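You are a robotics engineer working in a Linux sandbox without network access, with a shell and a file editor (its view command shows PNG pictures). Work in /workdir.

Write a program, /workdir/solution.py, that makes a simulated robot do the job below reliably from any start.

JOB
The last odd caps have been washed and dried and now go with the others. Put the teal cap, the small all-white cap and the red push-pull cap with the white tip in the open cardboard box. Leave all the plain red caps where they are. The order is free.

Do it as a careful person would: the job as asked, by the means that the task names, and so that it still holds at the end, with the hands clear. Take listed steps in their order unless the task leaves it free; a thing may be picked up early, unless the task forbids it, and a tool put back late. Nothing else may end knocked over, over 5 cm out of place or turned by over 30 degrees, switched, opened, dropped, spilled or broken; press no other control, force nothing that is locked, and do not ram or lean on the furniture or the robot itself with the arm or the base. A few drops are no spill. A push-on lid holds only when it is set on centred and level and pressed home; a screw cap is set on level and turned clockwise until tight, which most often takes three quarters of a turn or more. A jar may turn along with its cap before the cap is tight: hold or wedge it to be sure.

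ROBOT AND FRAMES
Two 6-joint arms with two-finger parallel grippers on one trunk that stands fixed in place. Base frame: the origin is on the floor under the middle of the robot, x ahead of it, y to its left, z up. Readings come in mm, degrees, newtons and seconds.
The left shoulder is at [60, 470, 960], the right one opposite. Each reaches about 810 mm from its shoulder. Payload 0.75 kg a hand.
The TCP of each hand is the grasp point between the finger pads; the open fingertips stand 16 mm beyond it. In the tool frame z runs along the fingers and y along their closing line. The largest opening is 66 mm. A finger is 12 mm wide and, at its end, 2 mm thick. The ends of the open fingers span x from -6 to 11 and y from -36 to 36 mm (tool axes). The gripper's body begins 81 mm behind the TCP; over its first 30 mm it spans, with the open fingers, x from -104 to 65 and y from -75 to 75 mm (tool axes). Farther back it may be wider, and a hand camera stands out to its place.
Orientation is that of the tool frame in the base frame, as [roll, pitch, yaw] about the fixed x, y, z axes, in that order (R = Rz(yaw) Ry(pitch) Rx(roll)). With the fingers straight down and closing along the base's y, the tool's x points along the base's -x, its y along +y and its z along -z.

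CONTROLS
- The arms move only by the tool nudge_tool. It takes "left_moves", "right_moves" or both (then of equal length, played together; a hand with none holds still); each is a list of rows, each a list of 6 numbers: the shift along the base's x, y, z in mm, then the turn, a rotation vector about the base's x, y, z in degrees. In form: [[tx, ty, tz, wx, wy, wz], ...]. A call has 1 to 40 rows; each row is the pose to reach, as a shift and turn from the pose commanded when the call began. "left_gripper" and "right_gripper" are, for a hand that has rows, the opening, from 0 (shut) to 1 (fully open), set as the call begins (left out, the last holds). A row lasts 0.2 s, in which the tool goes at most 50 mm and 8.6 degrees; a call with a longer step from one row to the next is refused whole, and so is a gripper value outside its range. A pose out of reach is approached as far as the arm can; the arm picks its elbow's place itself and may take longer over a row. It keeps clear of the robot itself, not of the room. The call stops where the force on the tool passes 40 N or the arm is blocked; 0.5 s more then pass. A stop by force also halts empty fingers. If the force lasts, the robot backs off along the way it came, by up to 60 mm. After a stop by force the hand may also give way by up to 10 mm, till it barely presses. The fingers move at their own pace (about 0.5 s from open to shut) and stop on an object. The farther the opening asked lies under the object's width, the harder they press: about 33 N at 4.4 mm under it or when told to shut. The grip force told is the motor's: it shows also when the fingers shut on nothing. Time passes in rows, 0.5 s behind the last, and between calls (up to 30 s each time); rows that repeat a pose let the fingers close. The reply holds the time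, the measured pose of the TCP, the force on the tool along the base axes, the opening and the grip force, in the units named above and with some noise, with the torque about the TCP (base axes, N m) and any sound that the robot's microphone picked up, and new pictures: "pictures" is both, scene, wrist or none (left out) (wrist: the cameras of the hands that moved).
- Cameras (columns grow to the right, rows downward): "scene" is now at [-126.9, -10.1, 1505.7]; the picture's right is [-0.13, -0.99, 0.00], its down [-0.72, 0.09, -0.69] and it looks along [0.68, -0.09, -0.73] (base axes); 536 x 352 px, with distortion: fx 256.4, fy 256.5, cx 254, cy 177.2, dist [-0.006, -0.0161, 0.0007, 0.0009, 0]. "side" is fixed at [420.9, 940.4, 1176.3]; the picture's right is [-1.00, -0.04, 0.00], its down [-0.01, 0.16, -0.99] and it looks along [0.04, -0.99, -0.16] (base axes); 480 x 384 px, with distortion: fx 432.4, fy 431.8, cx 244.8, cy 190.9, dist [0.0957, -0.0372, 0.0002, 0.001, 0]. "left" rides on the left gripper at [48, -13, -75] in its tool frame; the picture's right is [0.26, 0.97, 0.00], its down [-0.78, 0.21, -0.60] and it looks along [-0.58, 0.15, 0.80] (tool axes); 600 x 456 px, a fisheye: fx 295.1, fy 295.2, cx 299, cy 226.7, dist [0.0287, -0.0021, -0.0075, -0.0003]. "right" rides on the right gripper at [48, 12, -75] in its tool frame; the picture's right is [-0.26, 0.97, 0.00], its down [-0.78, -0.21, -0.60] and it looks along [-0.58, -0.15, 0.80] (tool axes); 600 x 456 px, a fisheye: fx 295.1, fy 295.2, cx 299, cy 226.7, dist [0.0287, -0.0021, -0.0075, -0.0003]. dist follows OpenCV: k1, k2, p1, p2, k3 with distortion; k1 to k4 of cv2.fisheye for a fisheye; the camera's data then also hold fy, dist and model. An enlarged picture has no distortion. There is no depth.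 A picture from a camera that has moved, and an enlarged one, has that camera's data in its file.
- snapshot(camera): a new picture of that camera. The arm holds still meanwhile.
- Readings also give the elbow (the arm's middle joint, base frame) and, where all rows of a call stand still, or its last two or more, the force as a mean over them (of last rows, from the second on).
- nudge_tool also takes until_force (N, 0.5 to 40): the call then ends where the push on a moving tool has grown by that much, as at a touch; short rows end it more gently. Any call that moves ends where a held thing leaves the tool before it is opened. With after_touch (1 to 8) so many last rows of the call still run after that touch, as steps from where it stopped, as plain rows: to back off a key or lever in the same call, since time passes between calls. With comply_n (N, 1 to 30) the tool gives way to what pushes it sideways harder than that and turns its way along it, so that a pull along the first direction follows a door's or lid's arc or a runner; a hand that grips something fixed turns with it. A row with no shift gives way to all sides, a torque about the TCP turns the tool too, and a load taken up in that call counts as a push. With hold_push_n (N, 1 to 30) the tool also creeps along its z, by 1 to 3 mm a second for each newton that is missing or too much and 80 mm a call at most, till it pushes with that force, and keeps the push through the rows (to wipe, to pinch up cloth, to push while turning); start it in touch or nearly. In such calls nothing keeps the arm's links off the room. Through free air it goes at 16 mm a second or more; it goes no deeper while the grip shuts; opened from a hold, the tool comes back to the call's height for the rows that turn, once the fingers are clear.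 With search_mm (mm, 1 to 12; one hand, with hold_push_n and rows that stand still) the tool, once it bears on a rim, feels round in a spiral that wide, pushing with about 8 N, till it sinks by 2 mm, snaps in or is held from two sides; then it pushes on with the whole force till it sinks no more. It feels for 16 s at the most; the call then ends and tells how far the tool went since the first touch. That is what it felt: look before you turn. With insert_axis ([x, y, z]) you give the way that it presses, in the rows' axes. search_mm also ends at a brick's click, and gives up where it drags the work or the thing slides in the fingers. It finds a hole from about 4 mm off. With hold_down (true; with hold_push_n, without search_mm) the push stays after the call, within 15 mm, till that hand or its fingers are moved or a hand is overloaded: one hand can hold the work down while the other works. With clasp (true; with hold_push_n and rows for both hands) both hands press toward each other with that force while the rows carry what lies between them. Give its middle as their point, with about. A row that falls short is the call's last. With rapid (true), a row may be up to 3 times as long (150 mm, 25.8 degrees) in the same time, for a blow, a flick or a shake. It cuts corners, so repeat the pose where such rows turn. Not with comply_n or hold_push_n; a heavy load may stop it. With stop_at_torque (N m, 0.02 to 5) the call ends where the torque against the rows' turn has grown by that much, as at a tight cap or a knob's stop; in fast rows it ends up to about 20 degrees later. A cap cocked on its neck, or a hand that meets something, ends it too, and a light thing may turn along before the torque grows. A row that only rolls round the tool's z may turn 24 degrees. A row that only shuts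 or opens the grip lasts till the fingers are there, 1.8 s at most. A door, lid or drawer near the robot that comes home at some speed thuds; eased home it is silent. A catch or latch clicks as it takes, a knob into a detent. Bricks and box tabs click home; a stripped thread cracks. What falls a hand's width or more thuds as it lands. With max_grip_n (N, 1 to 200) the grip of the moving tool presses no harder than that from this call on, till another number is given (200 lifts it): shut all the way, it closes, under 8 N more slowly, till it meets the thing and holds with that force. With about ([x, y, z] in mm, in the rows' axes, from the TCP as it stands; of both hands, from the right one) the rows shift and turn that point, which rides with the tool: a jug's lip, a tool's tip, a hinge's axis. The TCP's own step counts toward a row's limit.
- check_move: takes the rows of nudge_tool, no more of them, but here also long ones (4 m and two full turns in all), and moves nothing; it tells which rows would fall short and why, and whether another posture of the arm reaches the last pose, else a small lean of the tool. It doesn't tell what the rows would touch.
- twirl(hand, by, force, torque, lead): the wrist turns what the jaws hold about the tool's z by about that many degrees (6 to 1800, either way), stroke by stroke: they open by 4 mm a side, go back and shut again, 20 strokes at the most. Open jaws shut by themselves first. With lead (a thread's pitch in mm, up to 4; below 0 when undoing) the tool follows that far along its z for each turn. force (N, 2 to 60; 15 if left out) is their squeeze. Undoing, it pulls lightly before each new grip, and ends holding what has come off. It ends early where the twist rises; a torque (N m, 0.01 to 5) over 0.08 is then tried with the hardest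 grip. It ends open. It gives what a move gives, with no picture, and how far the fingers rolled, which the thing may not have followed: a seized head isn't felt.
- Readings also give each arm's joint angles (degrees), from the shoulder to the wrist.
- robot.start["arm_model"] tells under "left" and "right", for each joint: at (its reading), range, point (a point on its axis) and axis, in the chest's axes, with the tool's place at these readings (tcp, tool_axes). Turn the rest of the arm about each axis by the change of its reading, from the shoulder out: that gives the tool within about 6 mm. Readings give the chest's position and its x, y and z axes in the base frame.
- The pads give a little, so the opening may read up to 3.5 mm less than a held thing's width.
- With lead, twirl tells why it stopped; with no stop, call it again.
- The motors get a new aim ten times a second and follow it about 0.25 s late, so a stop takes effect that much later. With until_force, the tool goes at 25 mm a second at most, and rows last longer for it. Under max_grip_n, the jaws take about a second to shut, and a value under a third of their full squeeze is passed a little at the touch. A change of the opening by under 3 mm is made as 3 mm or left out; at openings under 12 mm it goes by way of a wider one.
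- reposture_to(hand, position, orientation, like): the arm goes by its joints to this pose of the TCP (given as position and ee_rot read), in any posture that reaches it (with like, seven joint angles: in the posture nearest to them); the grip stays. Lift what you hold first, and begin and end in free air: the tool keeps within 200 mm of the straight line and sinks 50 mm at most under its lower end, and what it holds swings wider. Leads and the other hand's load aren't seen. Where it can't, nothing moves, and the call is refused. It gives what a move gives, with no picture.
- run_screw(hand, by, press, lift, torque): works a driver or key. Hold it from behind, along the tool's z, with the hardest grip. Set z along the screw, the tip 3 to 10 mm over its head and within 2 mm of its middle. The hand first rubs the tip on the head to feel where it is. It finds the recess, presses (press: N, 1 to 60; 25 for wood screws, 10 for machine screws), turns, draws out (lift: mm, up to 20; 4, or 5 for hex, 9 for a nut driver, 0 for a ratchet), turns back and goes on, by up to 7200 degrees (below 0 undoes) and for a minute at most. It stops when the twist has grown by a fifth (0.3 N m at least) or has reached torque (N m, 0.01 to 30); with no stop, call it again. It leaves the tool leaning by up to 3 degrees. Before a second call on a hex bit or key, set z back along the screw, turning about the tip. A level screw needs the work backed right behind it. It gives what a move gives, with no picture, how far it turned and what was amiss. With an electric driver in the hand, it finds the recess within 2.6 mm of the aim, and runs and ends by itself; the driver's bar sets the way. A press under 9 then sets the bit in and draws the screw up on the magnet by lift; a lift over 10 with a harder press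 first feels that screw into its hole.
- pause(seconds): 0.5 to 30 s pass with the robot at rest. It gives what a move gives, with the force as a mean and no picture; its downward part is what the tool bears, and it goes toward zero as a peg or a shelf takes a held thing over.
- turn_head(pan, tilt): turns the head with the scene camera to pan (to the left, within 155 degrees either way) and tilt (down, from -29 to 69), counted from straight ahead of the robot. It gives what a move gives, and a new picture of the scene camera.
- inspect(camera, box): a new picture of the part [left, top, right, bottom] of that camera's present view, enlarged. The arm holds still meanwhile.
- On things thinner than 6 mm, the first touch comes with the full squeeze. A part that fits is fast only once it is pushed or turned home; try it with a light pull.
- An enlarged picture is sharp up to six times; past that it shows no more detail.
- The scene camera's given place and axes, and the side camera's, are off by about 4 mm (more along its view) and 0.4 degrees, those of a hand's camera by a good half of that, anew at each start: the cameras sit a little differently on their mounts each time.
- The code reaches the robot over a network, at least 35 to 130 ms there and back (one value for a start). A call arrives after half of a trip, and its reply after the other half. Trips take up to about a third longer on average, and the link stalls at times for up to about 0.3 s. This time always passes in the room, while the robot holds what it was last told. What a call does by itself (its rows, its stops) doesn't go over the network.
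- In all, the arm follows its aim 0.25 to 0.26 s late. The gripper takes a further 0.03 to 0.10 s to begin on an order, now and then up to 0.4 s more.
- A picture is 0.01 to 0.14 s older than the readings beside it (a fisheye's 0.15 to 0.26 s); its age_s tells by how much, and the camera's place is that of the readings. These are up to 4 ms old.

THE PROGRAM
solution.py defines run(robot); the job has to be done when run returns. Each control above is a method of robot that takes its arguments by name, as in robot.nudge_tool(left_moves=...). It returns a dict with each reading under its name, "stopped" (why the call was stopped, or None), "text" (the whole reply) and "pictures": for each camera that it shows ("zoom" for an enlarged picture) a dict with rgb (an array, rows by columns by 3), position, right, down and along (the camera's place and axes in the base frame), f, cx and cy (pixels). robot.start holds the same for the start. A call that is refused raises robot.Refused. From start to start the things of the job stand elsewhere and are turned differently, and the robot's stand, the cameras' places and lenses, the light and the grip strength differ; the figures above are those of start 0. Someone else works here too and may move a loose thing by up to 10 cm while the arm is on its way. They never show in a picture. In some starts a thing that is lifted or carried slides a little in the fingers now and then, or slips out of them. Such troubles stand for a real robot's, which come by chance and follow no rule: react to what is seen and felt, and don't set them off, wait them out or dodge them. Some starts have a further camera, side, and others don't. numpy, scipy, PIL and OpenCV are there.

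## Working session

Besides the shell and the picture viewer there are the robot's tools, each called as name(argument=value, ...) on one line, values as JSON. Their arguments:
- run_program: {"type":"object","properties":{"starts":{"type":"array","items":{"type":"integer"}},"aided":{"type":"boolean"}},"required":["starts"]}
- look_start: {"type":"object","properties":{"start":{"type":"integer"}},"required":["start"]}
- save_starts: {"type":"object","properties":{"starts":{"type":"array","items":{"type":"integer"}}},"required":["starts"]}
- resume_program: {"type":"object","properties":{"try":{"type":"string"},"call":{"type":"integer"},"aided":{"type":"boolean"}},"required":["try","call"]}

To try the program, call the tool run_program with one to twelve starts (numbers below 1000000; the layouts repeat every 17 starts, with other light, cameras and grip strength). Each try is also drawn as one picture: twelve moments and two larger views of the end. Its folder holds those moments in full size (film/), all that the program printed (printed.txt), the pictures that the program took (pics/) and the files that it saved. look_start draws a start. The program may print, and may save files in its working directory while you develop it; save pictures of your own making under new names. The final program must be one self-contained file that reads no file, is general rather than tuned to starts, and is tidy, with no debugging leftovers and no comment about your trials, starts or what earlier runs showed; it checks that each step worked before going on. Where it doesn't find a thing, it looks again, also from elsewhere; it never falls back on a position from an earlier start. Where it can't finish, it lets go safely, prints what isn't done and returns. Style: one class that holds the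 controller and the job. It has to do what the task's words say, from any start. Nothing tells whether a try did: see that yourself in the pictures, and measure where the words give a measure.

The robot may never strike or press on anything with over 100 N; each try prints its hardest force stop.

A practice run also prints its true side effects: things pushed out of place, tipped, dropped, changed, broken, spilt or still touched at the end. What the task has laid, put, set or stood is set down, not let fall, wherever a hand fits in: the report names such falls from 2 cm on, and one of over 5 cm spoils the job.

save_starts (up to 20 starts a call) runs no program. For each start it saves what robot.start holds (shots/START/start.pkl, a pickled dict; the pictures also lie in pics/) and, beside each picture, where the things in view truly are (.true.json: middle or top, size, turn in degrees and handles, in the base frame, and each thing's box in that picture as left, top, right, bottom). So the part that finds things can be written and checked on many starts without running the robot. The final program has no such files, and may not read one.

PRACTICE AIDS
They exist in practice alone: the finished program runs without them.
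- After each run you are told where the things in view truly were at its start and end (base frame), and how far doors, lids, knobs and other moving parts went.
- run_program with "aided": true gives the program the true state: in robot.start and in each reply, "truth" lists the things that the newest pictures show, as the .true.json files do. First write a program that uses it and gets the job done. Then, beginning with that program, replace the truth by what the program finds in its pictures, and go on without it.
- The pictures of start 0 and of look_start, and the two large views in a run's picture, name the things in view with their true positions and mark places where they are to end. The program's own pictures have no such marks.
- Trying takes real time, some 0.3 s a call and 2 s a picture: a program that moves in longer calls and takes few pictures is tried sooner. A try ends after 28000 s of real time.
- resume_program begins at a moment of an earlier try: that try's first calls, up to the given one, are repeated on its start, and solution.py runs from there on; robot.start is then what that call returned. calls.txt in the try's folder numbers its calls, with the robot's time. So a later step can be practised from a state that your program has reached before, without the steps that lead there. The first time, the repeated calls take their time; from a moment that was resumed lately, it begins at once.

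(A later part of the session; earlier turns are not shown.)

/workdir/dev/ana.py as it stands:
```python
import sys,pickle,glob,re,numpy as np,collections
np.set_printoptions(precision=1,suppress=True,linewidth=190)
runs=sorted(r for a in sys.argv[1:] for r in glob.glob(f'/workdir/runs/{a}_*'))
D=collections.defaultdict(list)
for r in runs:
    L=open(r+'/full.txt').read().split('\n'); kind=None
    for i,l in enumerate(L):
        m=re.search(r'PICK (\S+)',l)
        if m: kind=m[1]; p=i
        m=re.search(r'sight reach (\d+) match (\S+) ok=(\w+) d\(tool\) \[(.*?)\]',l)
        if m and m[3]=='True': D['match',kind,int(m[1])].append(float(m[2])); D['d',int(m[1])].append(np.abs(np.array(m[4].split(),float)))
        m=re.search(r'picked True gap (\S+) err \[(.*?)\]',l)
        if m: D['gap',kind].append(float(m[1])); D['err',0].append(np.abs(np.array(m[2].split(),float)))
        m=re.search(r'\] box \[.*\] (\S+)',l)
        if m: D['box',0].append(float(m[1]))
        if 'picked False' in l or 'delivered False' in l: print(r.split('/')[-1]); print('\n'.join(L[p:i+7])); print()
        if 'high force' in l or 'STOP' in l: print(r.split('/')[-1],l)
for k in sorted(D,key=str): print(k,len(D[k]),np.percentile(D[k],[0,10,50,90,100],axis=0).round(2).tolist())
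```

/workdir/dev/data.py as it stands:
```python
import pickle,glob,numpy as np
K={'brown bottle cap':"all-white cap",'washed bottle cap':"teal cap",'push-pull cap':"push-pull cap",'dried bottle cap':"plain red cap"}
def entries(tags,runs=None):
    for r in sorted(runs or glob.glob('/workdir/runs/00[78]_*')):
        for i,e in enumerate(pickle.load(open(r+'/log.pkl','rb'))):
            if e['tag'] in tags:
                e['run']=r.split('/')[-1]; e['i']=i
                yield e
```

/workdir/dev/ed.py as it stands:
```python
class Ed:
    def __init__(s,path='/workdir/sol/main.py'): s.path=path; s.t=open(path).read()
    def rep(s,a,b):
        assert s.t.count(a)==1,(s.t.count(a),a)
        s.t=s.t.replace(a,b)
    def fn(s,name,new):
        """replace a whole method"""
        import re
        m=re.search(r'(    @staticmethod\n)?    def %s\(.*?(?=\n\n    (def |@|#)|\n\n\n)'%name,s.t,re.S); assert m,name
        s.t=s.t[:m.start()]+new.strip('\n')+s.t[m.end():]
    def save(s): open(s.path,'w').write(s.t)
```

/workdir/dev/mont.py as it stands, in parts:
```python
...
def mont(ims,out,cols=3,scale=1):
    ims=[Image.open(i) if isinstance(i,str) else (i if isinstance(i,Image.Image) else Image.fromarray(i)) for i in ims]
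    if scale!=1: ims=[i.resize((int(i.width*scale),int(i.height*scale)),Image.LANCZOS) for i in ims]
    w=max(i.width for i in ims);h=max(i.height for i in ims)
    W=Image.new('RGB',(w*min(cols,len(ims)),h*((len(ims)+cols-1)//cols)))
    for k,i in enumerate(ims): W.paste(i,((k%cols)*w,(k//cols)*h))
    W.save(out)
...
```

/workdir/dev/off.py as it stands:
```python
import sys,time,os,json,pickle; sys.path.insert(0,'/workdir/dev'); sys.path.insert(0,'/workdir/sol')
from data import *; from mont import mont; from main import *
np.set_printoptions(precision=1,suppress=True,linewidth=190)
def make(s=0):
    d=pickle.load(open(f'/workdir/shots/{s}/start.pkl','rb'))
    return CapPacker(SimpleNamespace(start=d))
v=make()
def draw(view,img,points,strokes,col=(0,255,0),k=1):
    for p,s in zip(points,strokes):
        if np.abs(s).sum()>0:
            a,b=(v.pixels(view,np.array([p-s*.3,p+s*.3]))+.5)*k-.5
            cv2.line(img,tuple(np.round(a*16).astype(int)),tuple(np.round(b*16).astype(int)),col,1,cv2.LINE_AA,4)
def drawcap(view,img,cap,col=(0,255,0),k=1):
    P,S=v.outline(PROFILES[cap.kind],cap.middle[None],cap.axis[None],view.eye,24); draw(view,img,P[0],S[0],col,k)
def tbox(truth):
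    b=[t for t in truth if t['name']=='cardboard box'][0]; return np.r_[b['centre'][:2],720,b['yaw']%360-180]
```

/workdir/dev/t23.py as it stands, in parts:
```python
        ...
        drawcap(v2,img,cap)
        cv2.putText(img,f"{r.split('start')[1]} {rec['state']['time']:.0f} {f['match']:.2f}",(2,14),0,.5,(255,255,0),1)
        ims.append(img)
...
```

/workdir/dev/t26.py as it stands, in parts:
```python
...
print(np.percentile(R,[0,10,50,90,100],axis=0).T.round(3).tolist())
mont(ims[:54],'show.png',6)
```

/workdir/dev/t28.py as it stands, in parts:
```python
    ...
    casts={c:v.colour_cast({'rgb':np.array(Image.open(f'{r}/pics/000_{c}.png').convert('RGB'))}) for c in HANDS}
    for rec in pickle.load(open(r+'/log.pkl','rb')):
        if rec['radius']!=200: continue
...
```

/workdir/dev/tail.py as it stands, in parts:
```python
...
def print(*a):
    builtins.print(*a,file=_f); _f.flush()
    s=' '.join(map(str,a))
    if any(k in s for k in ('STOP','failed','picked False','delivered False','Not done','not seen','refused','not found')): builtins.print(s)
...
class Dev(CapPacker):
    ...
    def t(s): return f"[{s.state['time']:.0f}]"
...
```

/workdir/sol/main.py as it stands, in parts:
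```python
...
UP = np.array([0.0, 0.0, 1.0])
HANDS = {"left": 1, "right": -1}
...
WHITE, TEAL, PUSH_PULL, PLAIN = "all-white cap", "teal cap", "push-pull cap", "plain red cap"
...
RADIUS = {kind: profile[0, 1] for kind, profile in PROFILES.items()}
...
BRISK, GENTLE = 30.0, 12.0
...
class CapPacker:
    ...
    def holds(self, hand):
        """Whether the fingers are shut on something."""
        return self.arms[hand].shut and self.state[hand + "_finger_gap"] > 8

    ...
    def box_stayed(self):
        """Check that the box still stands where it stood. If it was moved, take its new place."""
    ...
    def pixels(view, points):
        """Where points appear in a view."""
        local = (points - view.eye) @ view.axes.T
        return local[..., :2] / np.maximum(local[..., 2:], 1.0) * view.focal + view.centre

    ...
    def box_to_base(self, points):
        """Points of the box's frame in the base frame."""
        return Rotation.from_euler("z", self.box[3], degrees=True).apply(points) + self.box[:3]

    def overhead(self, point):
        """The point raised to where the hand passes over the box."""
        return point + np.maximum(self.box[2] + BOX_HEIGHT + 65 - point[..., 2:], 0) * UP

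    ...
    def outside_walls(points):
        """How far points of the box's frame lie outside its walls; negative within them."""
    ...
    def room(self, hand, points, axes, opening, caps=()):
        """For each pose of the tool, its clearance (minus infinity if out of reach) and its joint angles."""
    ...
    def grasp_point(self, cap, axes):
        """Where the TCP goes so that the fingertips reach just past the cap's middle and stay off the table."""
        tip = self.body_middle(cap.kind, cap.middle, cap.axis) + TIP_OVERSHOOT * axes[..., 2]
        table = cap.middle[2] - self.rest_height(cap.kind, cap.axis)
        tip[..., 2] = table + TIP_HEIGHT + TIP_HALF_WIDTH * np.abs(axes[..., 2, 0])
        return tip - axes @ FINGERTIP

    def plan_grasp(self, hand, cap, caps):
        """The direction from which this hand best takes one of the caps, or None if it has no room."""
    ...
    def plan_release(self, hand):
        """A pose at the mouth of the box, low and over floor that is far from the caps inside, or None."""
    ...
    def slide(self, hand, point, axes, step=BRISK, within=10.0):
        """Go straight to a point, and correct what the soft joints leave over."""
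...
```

```bash
cd /workdir/dev; python ana.py 014; cat > t29.py <<'EOF'
# first and last look into the box
from off import *
import glob
ims=[]
for r in sorted(glob.glob('/workdir/runs/'+sys.argv[1])):
    L=[rec for rec in pickle.load(open(r+'/log.pkl','rb')) if rec['radius']==200 and rec['cam']=='left']
    for rec in (L[0],L[-1]):
        view=SimpleNamespace(**rec); c=v.pixels(view,rec['box'][:3]); s=view.focal/np.linalg.norm(rec['box'][:3]-view.eye)*170; k=125/s
        img=cv2.warpAffine(rec['rgb'],np.array([[k,0,125-k*c[0]],[0,k,125-k*c[1]]]),(250,250),flags=cv2.INTER_AREA)
        cv2.putText(img,f"{r.split('start')[1]} {rec['state']['time']:.0f}",(2,14),0,.5,(255,255,0),1); ims.append(img)
mont(ims,'show.png',6)
EOF
python t29.py '014_*'
```

```text
014_start901 [156]   high force 33 None [ 416.7  -98.1 1098.3] 26.7 None
014_start901 [161]   high force 36 None [ 650.6   89.7 1081.1] 26.7 None
014_start901 [162]   high force 34 None [ 644.8   91.4 1082. ] 26.7 None
014_start904 [151]   high force 34 None [ 388.8  -90.  1084.5] 26.5 None
014_start925 [169]   high force 34 None [ 579.1  -32.1 1072.2] 66.0 None
014_start930
[122] PICK push-pull cap [ 403.  -132.5  740.2] right (-22, 25) 18.9
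[131] box [612.6   7.4 720.8  -0.2] 0.143
    sight reach 36 match 0.71 ok=True d(tool) [ 6.9  0.3 -1.8] axis [-2. -0. 57.] mount [-1.1  0.5  2.6]
    sight reach 10 match 0.00 ok=False d(tool) [-11.4   7.3  -4.1] axis [-2. -0. 57.] mount [-1.4  0.9  3.2]
[138]   picked False gap 48.0 err [-14.9   4.7  31.3] F [ -9.1 -10.8   6.6]
[146] box [612.4   7.1 720.8  -0.2] 0.163
    scene push-pull cap [ 433.1 -173.7  740.1] match 0.73 z1.0 ok=True
    scene plain red cap [ 491.3 -268.9  730.7] match 0.87 z1.0 ok=True
[146] PICK push-pull cap [ 433.  -173.7  740.2] right (90, 25) 18.8
[154] box [612.3   7.2 720.8  -0.2] 0.163
    sight reach 36 match 0.74 ok=True d(tool) [ 4.8 12.9  5.7] axis [-1.  2. 57.] mount [-1.6 -0.4  3. ]

014_start932 [74]   high force 34 None [ 560.5  -43.7 1088.4] 65.8 None
('box', 0) 123 [0.12, 0.14, 0.16, 0.17, 0.17]
('d', 10) 36 [[0.0, 0.0, 0.0], [0.25, 0.1, 0.1], [1.5, 0.7, 0.8], [2.8, 1.6, 1.9], [3.5, 2.3, 4.9]]
('d', 36) 37 [[0.3, 0.3, 0.2], [0.86, 1.26, 1.28], [5.6, 5.5, 4.6], [11.5, 12.72, 11.14], [15.2, 26.0, 16.6]]
('d', 4) 36 [[0.0, 0.0, 0.0], [0.1, 0.05, 0.1], [0.6, 0.3, 0.4], [1.05, 0.85, 1.6], [1.9, 2.3, 2.5]]
('err', 0) 36 [[0.0, 0.0, 0.0], [0.25, 0.1, 0.0], [0.7, 0.7, 0.3], [1.8, 1.9, 0.75], [2.2, 2.2, 1.3]]
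('gap', 'all-white') 12 [22.2, 22.3, 22.55, 22.79, 22.8]
('gap', 'push-pull') 12 [26.5, 26.5, 26.6, 26.79, 27.0]
('gap', 'teal') 12 [23.4, 23.41, 23.8, 24.07, 24.1]
('match', 'all-white', 10) 12 [0.51, 0.57, 0.62, 0.67, 0.69]
('match', 'all-white', 36) 12 [0.61, 0.61, 0.64, 0.67, 0.67]
('match', 'all-white', 4) 12 [0.55, 0.56, 0.6, 0.67, 0.68]
('match', 'push-pull', 10) 12 [0.71, 0.76, 0.8, 0.88, 0.89]
('match', 'push-pull', 36) 13 [0.71, 0.71, 0.77, 0.84, 0.87]
('match', 'push-pull', 4) 12 [0.73, 0.78, 0.8, 0.85, 0.88]
('match', 'teal', 10) 12 [0.82, 0.82, 0.85, 0.88, 0.89]
('match', 'teal', 36) 12 [0.86, 0.86, 0.87, 0.88, 0.89]
('match', 'teal', 4) 12 [0.81, 0.81, 0.84, 0.87, 0.88]
```

View /workdir/dev/show.png

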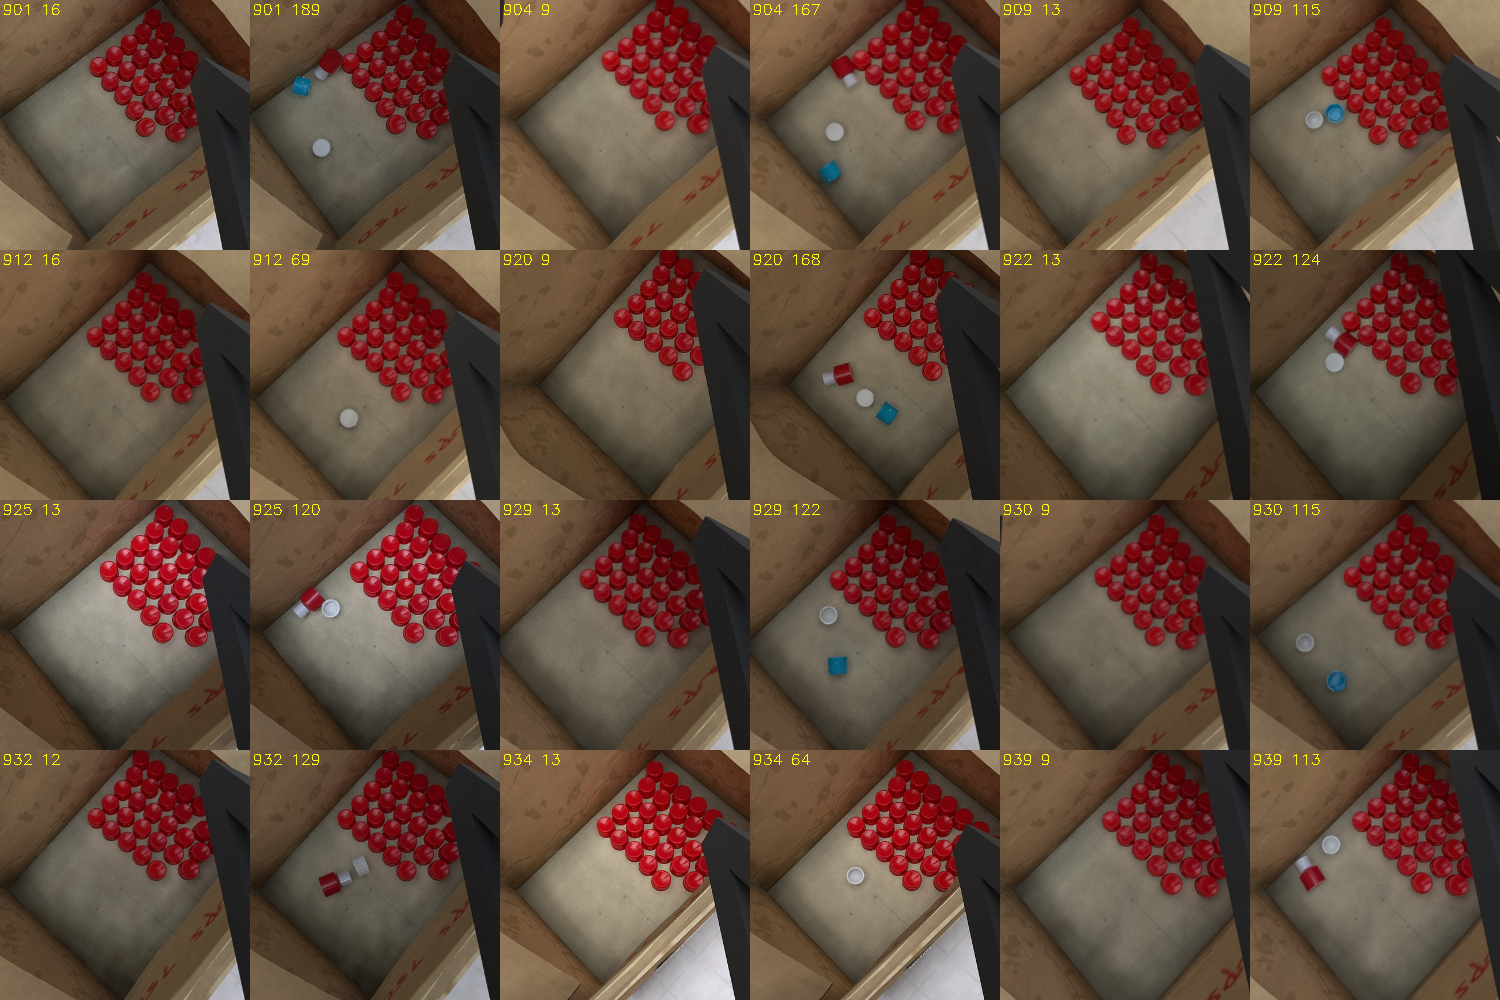

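```bash
cd /workdir/dev; cat > t30.py <<'EOF'
from off import *
for box in ([601,55,720,0],[601,-45,720,0],[551,5,720,0]):
    v.box=np.array(box,float); print(box, {h:bool(v.plan_release(h)) for h in HANDS})
    for dx in (-30,-70,-110,-120,-130,-140,-160,-200,-240):
        row=''
        for dy in range(200,-281,-30):
            p=np.array([dx,dy,9.7])
            if v.outside_walls(p)<13: row+='    # '; continue
            cap=SimpleNamespace(kind=TEAL,middle=v.box_to_base(p),axis=UP)
            g=[v.plan_grasp(h,cap,[cap]) for h in HANDS]; g=[x for x in g if x]
            row+=f"{max(g,key=lambda x:x.merit).merit:5.0f}{max(g,key=lambda x:x.merit).hand[0]}" if g else '   -- '
        print(f'{dx:5}',row)
EOF
python t30.py
```

```text
[601, 55, 720, 0] {'left': True, 'right': True}
  -30    16l    8l    #     #     #     #     #     #     #     #     #     #     #    12r   17r   18r   19r
  -70    16l    9l    #     #     #     #     #     #     #     #     #     #     #    13r   17r   19r   19r
 -110    16l    8l    #     #     #     #     #     #     #     #     #     #     #    13r   19r   19r   19r
 -120    16l    8l    6l    4l    3l    1l    0l   -1l   -4l   -5r    #     #     #    13r   18r   19r   19r
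 -130    16l   12l   12l   12l   12l   11l   10l    9l    6l    5r    5r    3r    4r   13r   18r   19r   19r
 -140    17l   15l   15l   14l   13l   13l   13l   13l   13l   13r   13r   13r   13r   14r   19r   19r   19r
 -160    19l   19l   17l   17l   17l   17l   17l   17l   16l   16r   16r   16r   16r   16r   19r   19r   19r
 -200    19l   19l   19l   19l   19l   19l   19l   19l   19l   19r   19r   19r   19r   19r   19r   19r   19r
 -240    19l   19l   19l   19l   19l   19l   19l   19l   19l   19r   19r   19r   19r   19r   19r   19r   19r
[601, -45, 720, 0] {'left': True, 'right': True}
  -30    16l    7l    #     #     #     #     #     #     #     #     #     #     #    13r   17r   19r   19r
  -70    16l    8l    #     #     #     #     #     #     #     #     #     #     #    13r   17r   19r   19r
 -110    16l    8l    #     #     #     #     #     #     #     #     #     #     #    13r   18r   19r   19r
 -120    16l    8l    7l    4l    2l   -0l   -1r   -1r   -2r   -4r    #     #     #    13r   18r   19r   19r
 -130    16l   13l   13l   13l   13l   10l   10r    9r    7r    6r    4r    3r    3r   13r   18r   19r   19r
 -140    17l   16l   16l   15l   13l   13r   13r   13r   13r   13r   13r   12r   12r   14r   18r   19r   19r
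 -160    19l   19l   17l   17l   17l   17r   17r   17r   16r   16r   16r   16r   16r   16r   19r   19r   19r
 -200    19l   19l   19l   19l   19l   19l   19r   19r   19r   19r   19r   19r   19r   19r   19r   19r   19r
 -240    19l   19l   19l   19l   19l   19l   19r   19r   19r   19r   19r   19r   19r   19r   19r   19r   20r
[551, 5, 720, 0] {'left': True, 'right': True}
  -30    16l   10l    #     #     #     #     #     #     #     #     #     #     #    13r   17r   19r   19r
  -70    16l    9l    #     #     #     #     #     #     #     #     #     #     #    13r   17r   19r   19r
 -110    16l    8l    #     #     #     #     #     #     #     #     #     #     #    13r   18r   19r   19r
 -120    16l    8l    7l    4l    3l    2l    0l   -2r   -2r   -4r    #     #     #    13r   18r   19r   19r
 -130    16l   13l   12l   13l   13l   12l   10l    8r    8r    6r    5r    3r    4r   13r   18r   19r   19r
 -140    17l   15l   15l   14l   13l   13l   13l   13r   13r   13r   13r   13r   12r   13r   18r   19r   19r
 -160    19l   19l   17l   17l   17l   17l   17l   16r   16r   16r   16r   16r   16r   16r   19r   19r   19r
 -200    19l   19l   19l   19l   19l   19l   19l   19l   19r   19r   19r   19r   19r   19r   19r   19r   19r
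 -240    19l   19l   19l   19l   19l   19l   19r   19l   19l   19r   19r   18r   19r   19r   19r   20r   20r
```

```bash
cd /workdir; python - <<'EOF'
import sys; sys.path.insert(0,'dev')
from ed import Ed
e=Ed()
e.rep('''                    and self.slide(hand, release.point, release.axes, GENTLE, 6) and self.holds(hand)):
''','''                    and self.slide(hand, release.point, release.axes, GENTLE, 6) and self.box_stayed()
                    and self.holds(hand)):
''')
e.save()
EOF
cat > dev/tail_move.py <<'EOF'

class Mover(Dev):
    moved = set()
    def survey(s, *a):
        s.caps = super().survey(*a); return s.caps
    def pick(s, g):
        kind = g.cap.kind
        if kind in s.moved: return super().pick(g)
        s.moved.add(kind)
        rng = np.random.default_rng(int(abs(g.point[0] * 1000)))
        others = [c for c in s.caps if c is not g.cap]
        mode = 'wall' if rng.random() < 0.55 else 'cap'
        for i in range(120):
            gap = rng.uniform(4, 14) + i / 10
            if mode == 'wall':
                p = np.array([-100, rng.uniform(-150, 120), g.cap.middle[2] - s.box[2]])
                p[0] -= RADIUS[kind] + gap - s.outside_walls(p); p = s.box_to_base(p)
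            else:
                o = others[rng.integers(len(others))]; a = rng.uniform(0, 6.28)
                p = o.middle + (RADIUS[kind] + RADIUS[o.kind] + gap) * np.array([np.cos(a), np.sin(a), 0]); p[2] = g.cap.middle[2]
                if p[0] - s.box[0] < -215 or s.outside_walls(p - s.box[:3]) < 20: continue
            if any(np.linalg.norm((p - c.middle)[:2]) < 30 for c in others): continue
            virtual = SimpleNamespace(kind=kind, middle=p, axis=UP)
            g2 = s.plan_grasp(g.hand, virtual, [virtual] + others)
            if not g2: continue
            pt = s.grasp_point(g.cap, g2.axes)
            pts = np.array([pt - b * g2.axes[:, 2] for b in (0, 25, 50, 80)])
            if s.room(g.hand, np.vstack([pts, s.overhead(pts)]), g2.axes, g.opening, others)[0].min() > 5: break
        else: return super().pick(g)
        g.axes = g2.axes
        if super().pick(g):
            g.point = g.point + (p - g.cap.middle) * [1, 1, 0]
            print(s.t(), '  failed on purpose: move', kind, mode, round(gap), p)
        return False
def run(robot):
    d = Mover(robot)
    try:
        d.run()
    finally: pickle.dump(d.log, open('log.pkl', 'wb'))
EOF
cat sol/main.py dev/tail.py dev/tail_move.py > solution.py; python -c "import ast;ast.parse(open('solution.py').read())"
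```

```text
(no output)
```

run_program(starts=[0,1,2,6,9,14,15,16], aided=true)

```text
start 0: the program ran to its end; ended at 306 s after 169 calls; force stops 0; side effects: none; picture: runs/015_start0/film.png
truly, at the start (base frame, mm): brown bottle cap middle [430.0, 90.0, 728.0], turned -180.0 degrees; cardboard box middle [601.0, 5.0, 867.0], turned 180.0 degrees; washed bottle cap middle [392.0, -48.0, 730.0], turned -135.0 degrees; push-pull cap middle [447.0, -105.0, 739.0], turned -162.0 degrees
truly, at the end (base frame, mm): brown bottle cap middle [631.0, 64.0, 732.0], turned -91.0 degrees; cardboard box middle [601.0, 5.0, 867.0], turned -180.0 degrees; washed bottle cap middle [657.0, 71.0, 734.0], turned -161.0 degrees; push-pull cap middle [533.0, -12.0, 738.0], turned -63.0 degrees
truly, parts that move: marked box flap turns from 75 (shut) to 170 (open) degrees: -0 at the start, -0 to -0 on the way, -0 at the end; front box flap turns from 75 (shut) to 170 (open) degrees: -0 at the start, -0 to -0 on the way, -0 at the end; outer box flap turns from 250 (shut) to 0 (open) degrees: -0 at the start, -0 to -0 on the way, -0 at the end; back box flap turns from 75 (shut) to 170 (open) degrees: -0 at the start, -0 to -0 on the way, -0 at the end; green bucket handle turns from 0 (shut) to 256 (open) degrees: -0 at the start, -0 to -0 on the way, -0 at the end; white bucket handle turns from 0 (shut) to 256 (open) degrees: -0 at the start, -0 to -0 on the way, -0 at the end
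[38]   failed on purpose: move all-white cap cap 15 [413.5 -88.2 730.2]
[96]   picked False gap 29.5 err [ 1.1 -0.4  0.7] F [-6.3 15.4  7.4]
[234]   failed on purpose: move push-pull cap cap 12 [ 510.  -243.3  741.6]

start 1: the program ran to its end; ended at 304 s after 166 calls; force stops 0; side effects: none; picture: runs/015_start1/film.png
truly, at the start (base frame, mm): brown bottle cap middle [380.0, 90.0, 728.0], turned 180.0 degrees; cardboard box middle [551.0, 5.0, 867.0], turned 180.0 degrees; washed bottle cap middle [362.0, -133.0, 730.0], turned -175.0 degrees; push-pull cap middle [383.0, -77.0, 739.0], turned 64.0 degrees; back box flap middle [564.0, -105.0, 962.0], turned to -0.0 degrees (shut 75.0, open 170.0); marked box flap middle [474.0, 19.0, 955.0], turned to -0.0 degrees (shut 75.0, open 170.0)
truly, at the end (base frame, mm): brown bottle cap middle [566.0, 60.0, 732.0], turned 142.0 degrees; cardboard box middle [555.0, 8.0, 867.0], turned 180.0 degrees; washed bottle cap middle [498.0, 94.0, 734.0], turned -177.0 degrees; push-pull cap middle [613.0, 114.0, 738.0], turned 84.0 degrees
truly, parts that move: back box flap turns from 75 (shut) to 170 (open) degrees: -0 at the start, -0 to -0 on the way, -0 at the end; marked box flap turns from 75 (shut) to 170 (open) degrees: -0 at the start, -0 to -0 on the way, -0 at the end; outer box flap turns from 250 (shut) to 0 (open) degrees: -0 at the start, -0 to -0 on the way, -0 at the end; front box flap turns from 75 (shut) to 170 (open) degrees: -0 at the start, -0 to -0 on the way, -0 at the end; green bucket handle turns from 0 (shut) to 256 (open) degrees: -0 at the start, -0 to -0 on the way, -0 at the end
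[41]   failed on purpose: move all-white cap wall 6 [431.2  20.8 729.7]
[91]   failed on purpose: move push-pull cap wall 8 [422.8 -90.8 741.1]
[138]   picked False gap 44.9 err [-22.9   6.9  25.7] F [ -5.4 -11.8   7.4]

start 2: the program ran to its end; ended at 310 s after 169 calls; force stops 0; side effects: none; picture: runs/015_start2/film.png
truly, at the start (base frame, mm): brown bottle cap middle [380.0, 90.0, 728.0], turned -180.0 degrees; cardboard box middle [551.0, 5.0, 867.0], turned 180.0 degrees; washed bottle cap middle [394.0, -29.0, 730.0], turned -80.0 degrees; push-pull cap middle [379.0, -80.0, 739.0], turned 73.0 degrees; marked box flap middle [474.0, 19.0, 955.0], turned to -0.0 degrees (shut 75.0, open 170.0); front box flap middle [566.0, 140.0, 962.0], turned to -0.0 degrees (shut 75.0, open 170.0)
truly, at the end (base frame, mm): brown bottle cap middle [526.0, 71.0, 732.0], turned 170.0 degrees; cardboard box middle [551.0, 5.0, 867.0], turned 180.0 degrees; washed bottle cap middle [477.0, 80.0, 737.0], turned -98.0 degrees; push-pull cap middle [610.0, 114.0, 738.0], turned 117.0 degrees
truly, parts that move: marked box flap turns from 75 (shut) to 170 (open) degrees: -0 at the start, -0 to -0 on the way, -0 at the end; front box flap turns from 75 (shut) to 170 (open) degrees: -0 at the start, -0 to -0 on the way, -0 at the end; back box flap turns from 75 (shut) to 170 (open) degrees: -0 at the start, -0 to -0 on the way, -0 at the end; outer box flap turns from 250 (shut) to 0 (open) degrees: -0 at the start, -0 to -0 on the way, -0 at the end; green bucket handle turns from 0 (shut) to 256 (open) degrees: -0 at the start, -0 to -0 on the way, -0 at the end
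[47]   failed on purpose: move all-white cap wall 7 [427.4  21.1 728.2]
[99]   failed on purpose: move push-pull cap wall 10 [417.8 -60.4 739.6]
[144]   picked False gap 43.8 err [-24.2  13.9  24.6] F [-6.9 11.8  7.1]

start 6: the program ran to its end; ended at 321 s after 171 calls; force stops 0; side effects: none; picture: runs/015_start6/film.png
truly, at the start (base frame, mm): brown bottle cap middle [430.0, 40.0, 728.0], turned 180.0 degrees; cardboard box middle [601.0, -45.0, 867.0], turned 180.0 degrees; washed bottle cap middle [395.0, -118.0, 730.0], turned 139.0 degrees; push-pull cap middle [447.0, -72.0, 739.0], turned 68.0 degrees; marked box flap middle [524.0, -31.0, 955.0], turned to -0.0 degrees (shut 75.0, open 170.0); back box flap middle [614.0, -155.0, 962.0], turned to -0.0 degrees (shut 75.0, open 170.0)
truly, at the end (base frame, mm): brown bottle cap middle [580.0, 19.0, 732.0], turned 178.0 degrees; cardboard box middle [601.0, -45.0, 867.0], turned 180.0 degrees; washed bottle cap middle [517.0, 45.0, 734.0], turned 110.0 degrees; push-pull cap middle [689.0, -28.0, 738.0], turned 178.0 degrees
truly, parts that move: marked box flap turns from 75 (shut) to 170 (open) degrees: -0 at the start, -0 to -0 on the way, -0 at the end; back box flap turns from 75 (shut) to 170 (open) degrees: -0 at the start, -0 to -0 on the way, -0 at the end; front box flap turns from 75 (shut) to 170 (open) degrees: -0 at the start, -0 to -0 on the way, -0 at the end; outer box flap turns from 250 (shut) to 0 (open) degrees: -0 at the start, -0 to -0 on the way, -0 at the end; green bucket handle turns from 0 (shut) to 256 (open) degrees: -0 at the start, -0 to -0 on the way, -0 at the end
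[42]   failed on purpose: move all-white cap wall 12 [475.9   9.7 718.7]
[94]   failed on purpose: move teal cap cap 13 [466.7  48.5 720.4]

start 9: the program ran to its end; ended at 306 s after 158 calls; force stops 0; side effects: none; picture: runs/015_start9/film.png
truly, at the start (base frame, mm): brown bottle cap middle [380.0, 90.0, 728.0], turned -180.0 degrees; cardboard box middle [551.0, 5.0, 867.0], turned 180.0 degrees; washed bottle cap middle [356.0, -23.0, 730.0], turned 169.0 degrees; push-pull cap middle [403.0, -137.0, 739.0], turned -162.0 degrees
truly, at the end (base frame, mm): brown bottle cap middle [633.0, 41.0, 732.0], turned 39.0 degrees; cardboard box middle [555.0, 7.0, 867.0], turned -180.0 degrees; washed bottle cap middle [619.0, 81.0, 737.0], turned 49.0 degrees; push-pull cap middle [554.0, 39.0, 738.0], turned -40.0 degrees
truly, parts that move: back box flap turns from 75 (shut) to 170 (open) degrees: -0 at the start, -0 to -0 on the way, -0 at the end; outer box flap turns from 250 (shut) to 0 (open) degrees: -0 at the start, -0 to -0 on the way, -0 at the end; marked box flap turns from 75 (shut) to 170 (open) degrees: -0 at the start, -0 to -0 on the way, -0 at the end; front box flap turns from 75 (shut) to 170 (open) degrees: -0 at the start, -0 to -0 on the way, -0 at the end; green bucket handle turns from 0 (shut) to 256 (open) degrees: -0 at the start, -0 to -0 on the way, -0 at the end; white bucket handle turns from 0 (shut) to 256 (open) degrees: -0 at the start, -0 to -0 on the way, -0 at the end
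[42]   failed on purpose: move teal cap cap 10 [416.6  67.5 730.2]
[92]   picked False gap 47.9 err [-53.9  18.7  56.2] F [-1.  -1.7  5.5]
[174]   failed on purpose: move all-white cap wall 14 [425.4 -69.7 732.5]

start 14: the program ran to its end; ended at 302 s after 164 calls; force stops 0; side effects: none; picture: runs/015_start14/film.png
truly, at the start (base frame, mm): brown bottle cap middle [380.0, 40.0, 728.0], turned -180.0 degrees; cardboard box middle [551.0, -45.0, 867.0], turned 180.0 degrees; washed bottle cap middle [394.0, -187.0, 730.0], turned 148.0 degrees; push-pull cap middle [344.0, -128.0, 739.0], turned 0.0 degrees; marked box flap middle [474.0, -31.0, 955.0], turned to -0.0 degrees (shut 75.0, open 170.0); back box flap middle [564.0, -155.0, 962.0], turned to -0.0 degrees (shut 75.0, open 170.0)
truly, at the end (base frame, mm): brown bottle cap middle [544.0, 38.0, 732.0], turned 137.0 degrees; cardboard box middle [551.0, -45.0, 867.0], turned -180.0 degrees; washed bottle cap middle [573.0, -18.0, 734.0], turned 81.0 degrees; push-pull cap middle [636.0, 50.0, 738.0], turned 166.0 degrees
truly, parts that move: marked box flap turns from 75 (shut) to 170 (open) degrees: -0 at the start, -0 to -0 on the way, -0 at the end; back box flap turns from 75 (shut) to 170 (open) degrees: -0 at the start, -0 to -0 on the way, -0 at the end; front box flap turns from 75 (shut) to 170 (open) degrees: -0 at the start, -0 to -0 on the way, -0 at the end; outer box flap turns from 250 (shut) to 0 (open) degrees: -0 at the start, -0 to -0 on the way, -0 at the end; green bucket handle turns from 0 (shut) to 256 (open) degrees: -0 at the start, -0 to -0 on the way, -0 at the end; white bucket handle turns from 0 (shut) to 256 (open) degrees: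 -0 at the start, -0 to -0 on the way, -0 at the end
[49]   failed on purpose: move push-pull cap wall 18 [ 411.7 -143.   733. ]
[98]   failed on purpose: move all-white cap wall 6 [434.7  25.  721.6]
[190]   picked False gap 44.4 err [-24.2  -6.9  23.9] F [-7.8 -7.1  8.9]

start 15: the program ran to its end; ended at 381 s after 205 calls; force stops 1, the hardest at 40 N; side effects: none; picture: runs/015_start15/film.png
truly, at the start (base frame, mm): brown bottle cap middle [380.0, 90.0, 728.0], turned 180.0 degrees; cardboard box middle [551.0, 5.0, 867.0], turned 180.0 degrees; washed bottle cap middle [346.0, -82.0, 730.0], turned 117.0 degrees; push-pull cap middle [355.0, -131.0, 739.0], turned 63.0 degrees; back box flap middle [564.0, -105.0, 962.0], turned to -0.0 degrees (shut 75.0, open 170.0)
truly, at the end (base frame, mm): brown bottle cap middle [614.0, 54.0, 732.0], turned 175.0 degrees; cardboard box middle [551.0, 5.0, 867.0], turned 180.0 degrees; washed bottle cap middle [556.0, 7.0, 739.0], turned 128.0 degrees; push-pull cap middle [514.0, 64.0, 738.0], turned 140.0 degrees
truly, parts that move: back box flap turns from 75 (shut) to 170 (open) degrees: -0 at the start, -0 to -0 on the way, -0 at the end; marked box flap turns from 75 (shut) to 170 (open) degrees: -0 at the start, -0 to -0 on the way, -0 at the end; outer box flap turns from 250 (shut) to 0 (open) degrees: -0 at the start, -0 to -0 on the way, -0 at the end; front box flap turns from 75 (shut) to 170 (open) degrees: -0 at the start, -0 to -0 on the way, -0 at the end; green bucket handle turns from 0 (shut) to 256 (open) degrees: -0 at the start, -0 to -0 on the way, -0 at the end; white bucket handle turns from 0 (shut) to 256 (open) degrees: -0 at the start,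 -0 to -0 on the way, -0 at the end
[44]   failed on purpose: move all-white cap cap 9 [ 372.4 -102.6  732.4]
[62]   slide failed [ 4.3 -2.9  9.9] 2
[82]   slide failed [ 2.8 -4.2 10.2] 2
[101]   slide failed [ 3.7 -4.2 10.8] 2
[102]   STOP 9 stopped in row 1 (left hand): the force on the tool passed its limit at 40 N (the readings are from after the stop); the commanded pose is now the measured one [385.6 -97.7 747.2] 41.8 None
[142]   failed on purpose: move teal cap cap 8 [344.7 -95.  734.1]
[205]   picked False gap 48.0 err [ -4.3 -21.9  24. ] F [-7.5 -6.9  7.7]

start 16: the program ran to its end; ended at 308 s after 174 calls; force stops 0; side effects: none; picture: runs/015_start16/film.png
truly, at the start (base frame, mm): brown bottle cap middle [430.0, 40.0, 728.0], turned -180.0 degrees; cardboard box middle [601.0, -45.0, 867.0], turned 180.0 degrees; washed bottle cap middle [386.0, -92.0, 730.0], turned 15.0 degrees; push-pull cap middle [446.0, -117.0, 739.0], turned -158.0 degrees
truly, at the end (base frame, mm): brown bottle cap middle [539.0, -59.0, 732.0], turned 156.0 degrees; cardboard box middle [604.0, -45.0, 867.0], turned -180.0 degrees; washed bottle cap middle [584.0, 21.0, 734.0], turned 102.0 degrees; push-pull cap middle [657.0, 57.0, 738.0], turned 128.0 degrees
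truly, parts that move: marked box flap turns from 75 (shut) to 170 (open) degrees: -0 at the start, -0 to -0 on the way, -0 at the end; front box flap turns from 75 (shut) to 170 (open) degrees: -0 at the start, -0 to -0 on the way, -0 at the end; back box flap turns from 75 (shut) to 170 (open) degrees: -0 at the start, -0 to -0 on the way, -0 at the end; outer box flap turns from 250 (shut) to 0 (open) degrees: -0 at the start, -0 to -0 on the way, -0 at the end; green bucket handle turns from 0 (shut) to 256 (open) degrees: -0 at the start, -0 to -0 on the way, -0 at the end
[39]   failed on purpose: move all-white cap wall 4 [485.8 -19.1 728.5]
[88]   failed on purpose: move teal cap cap 12 [418.7 -91.7 730.2]
[184]   failed on purpose: move push-pull cap wall 11 [476.1 -54.  739.9]
```

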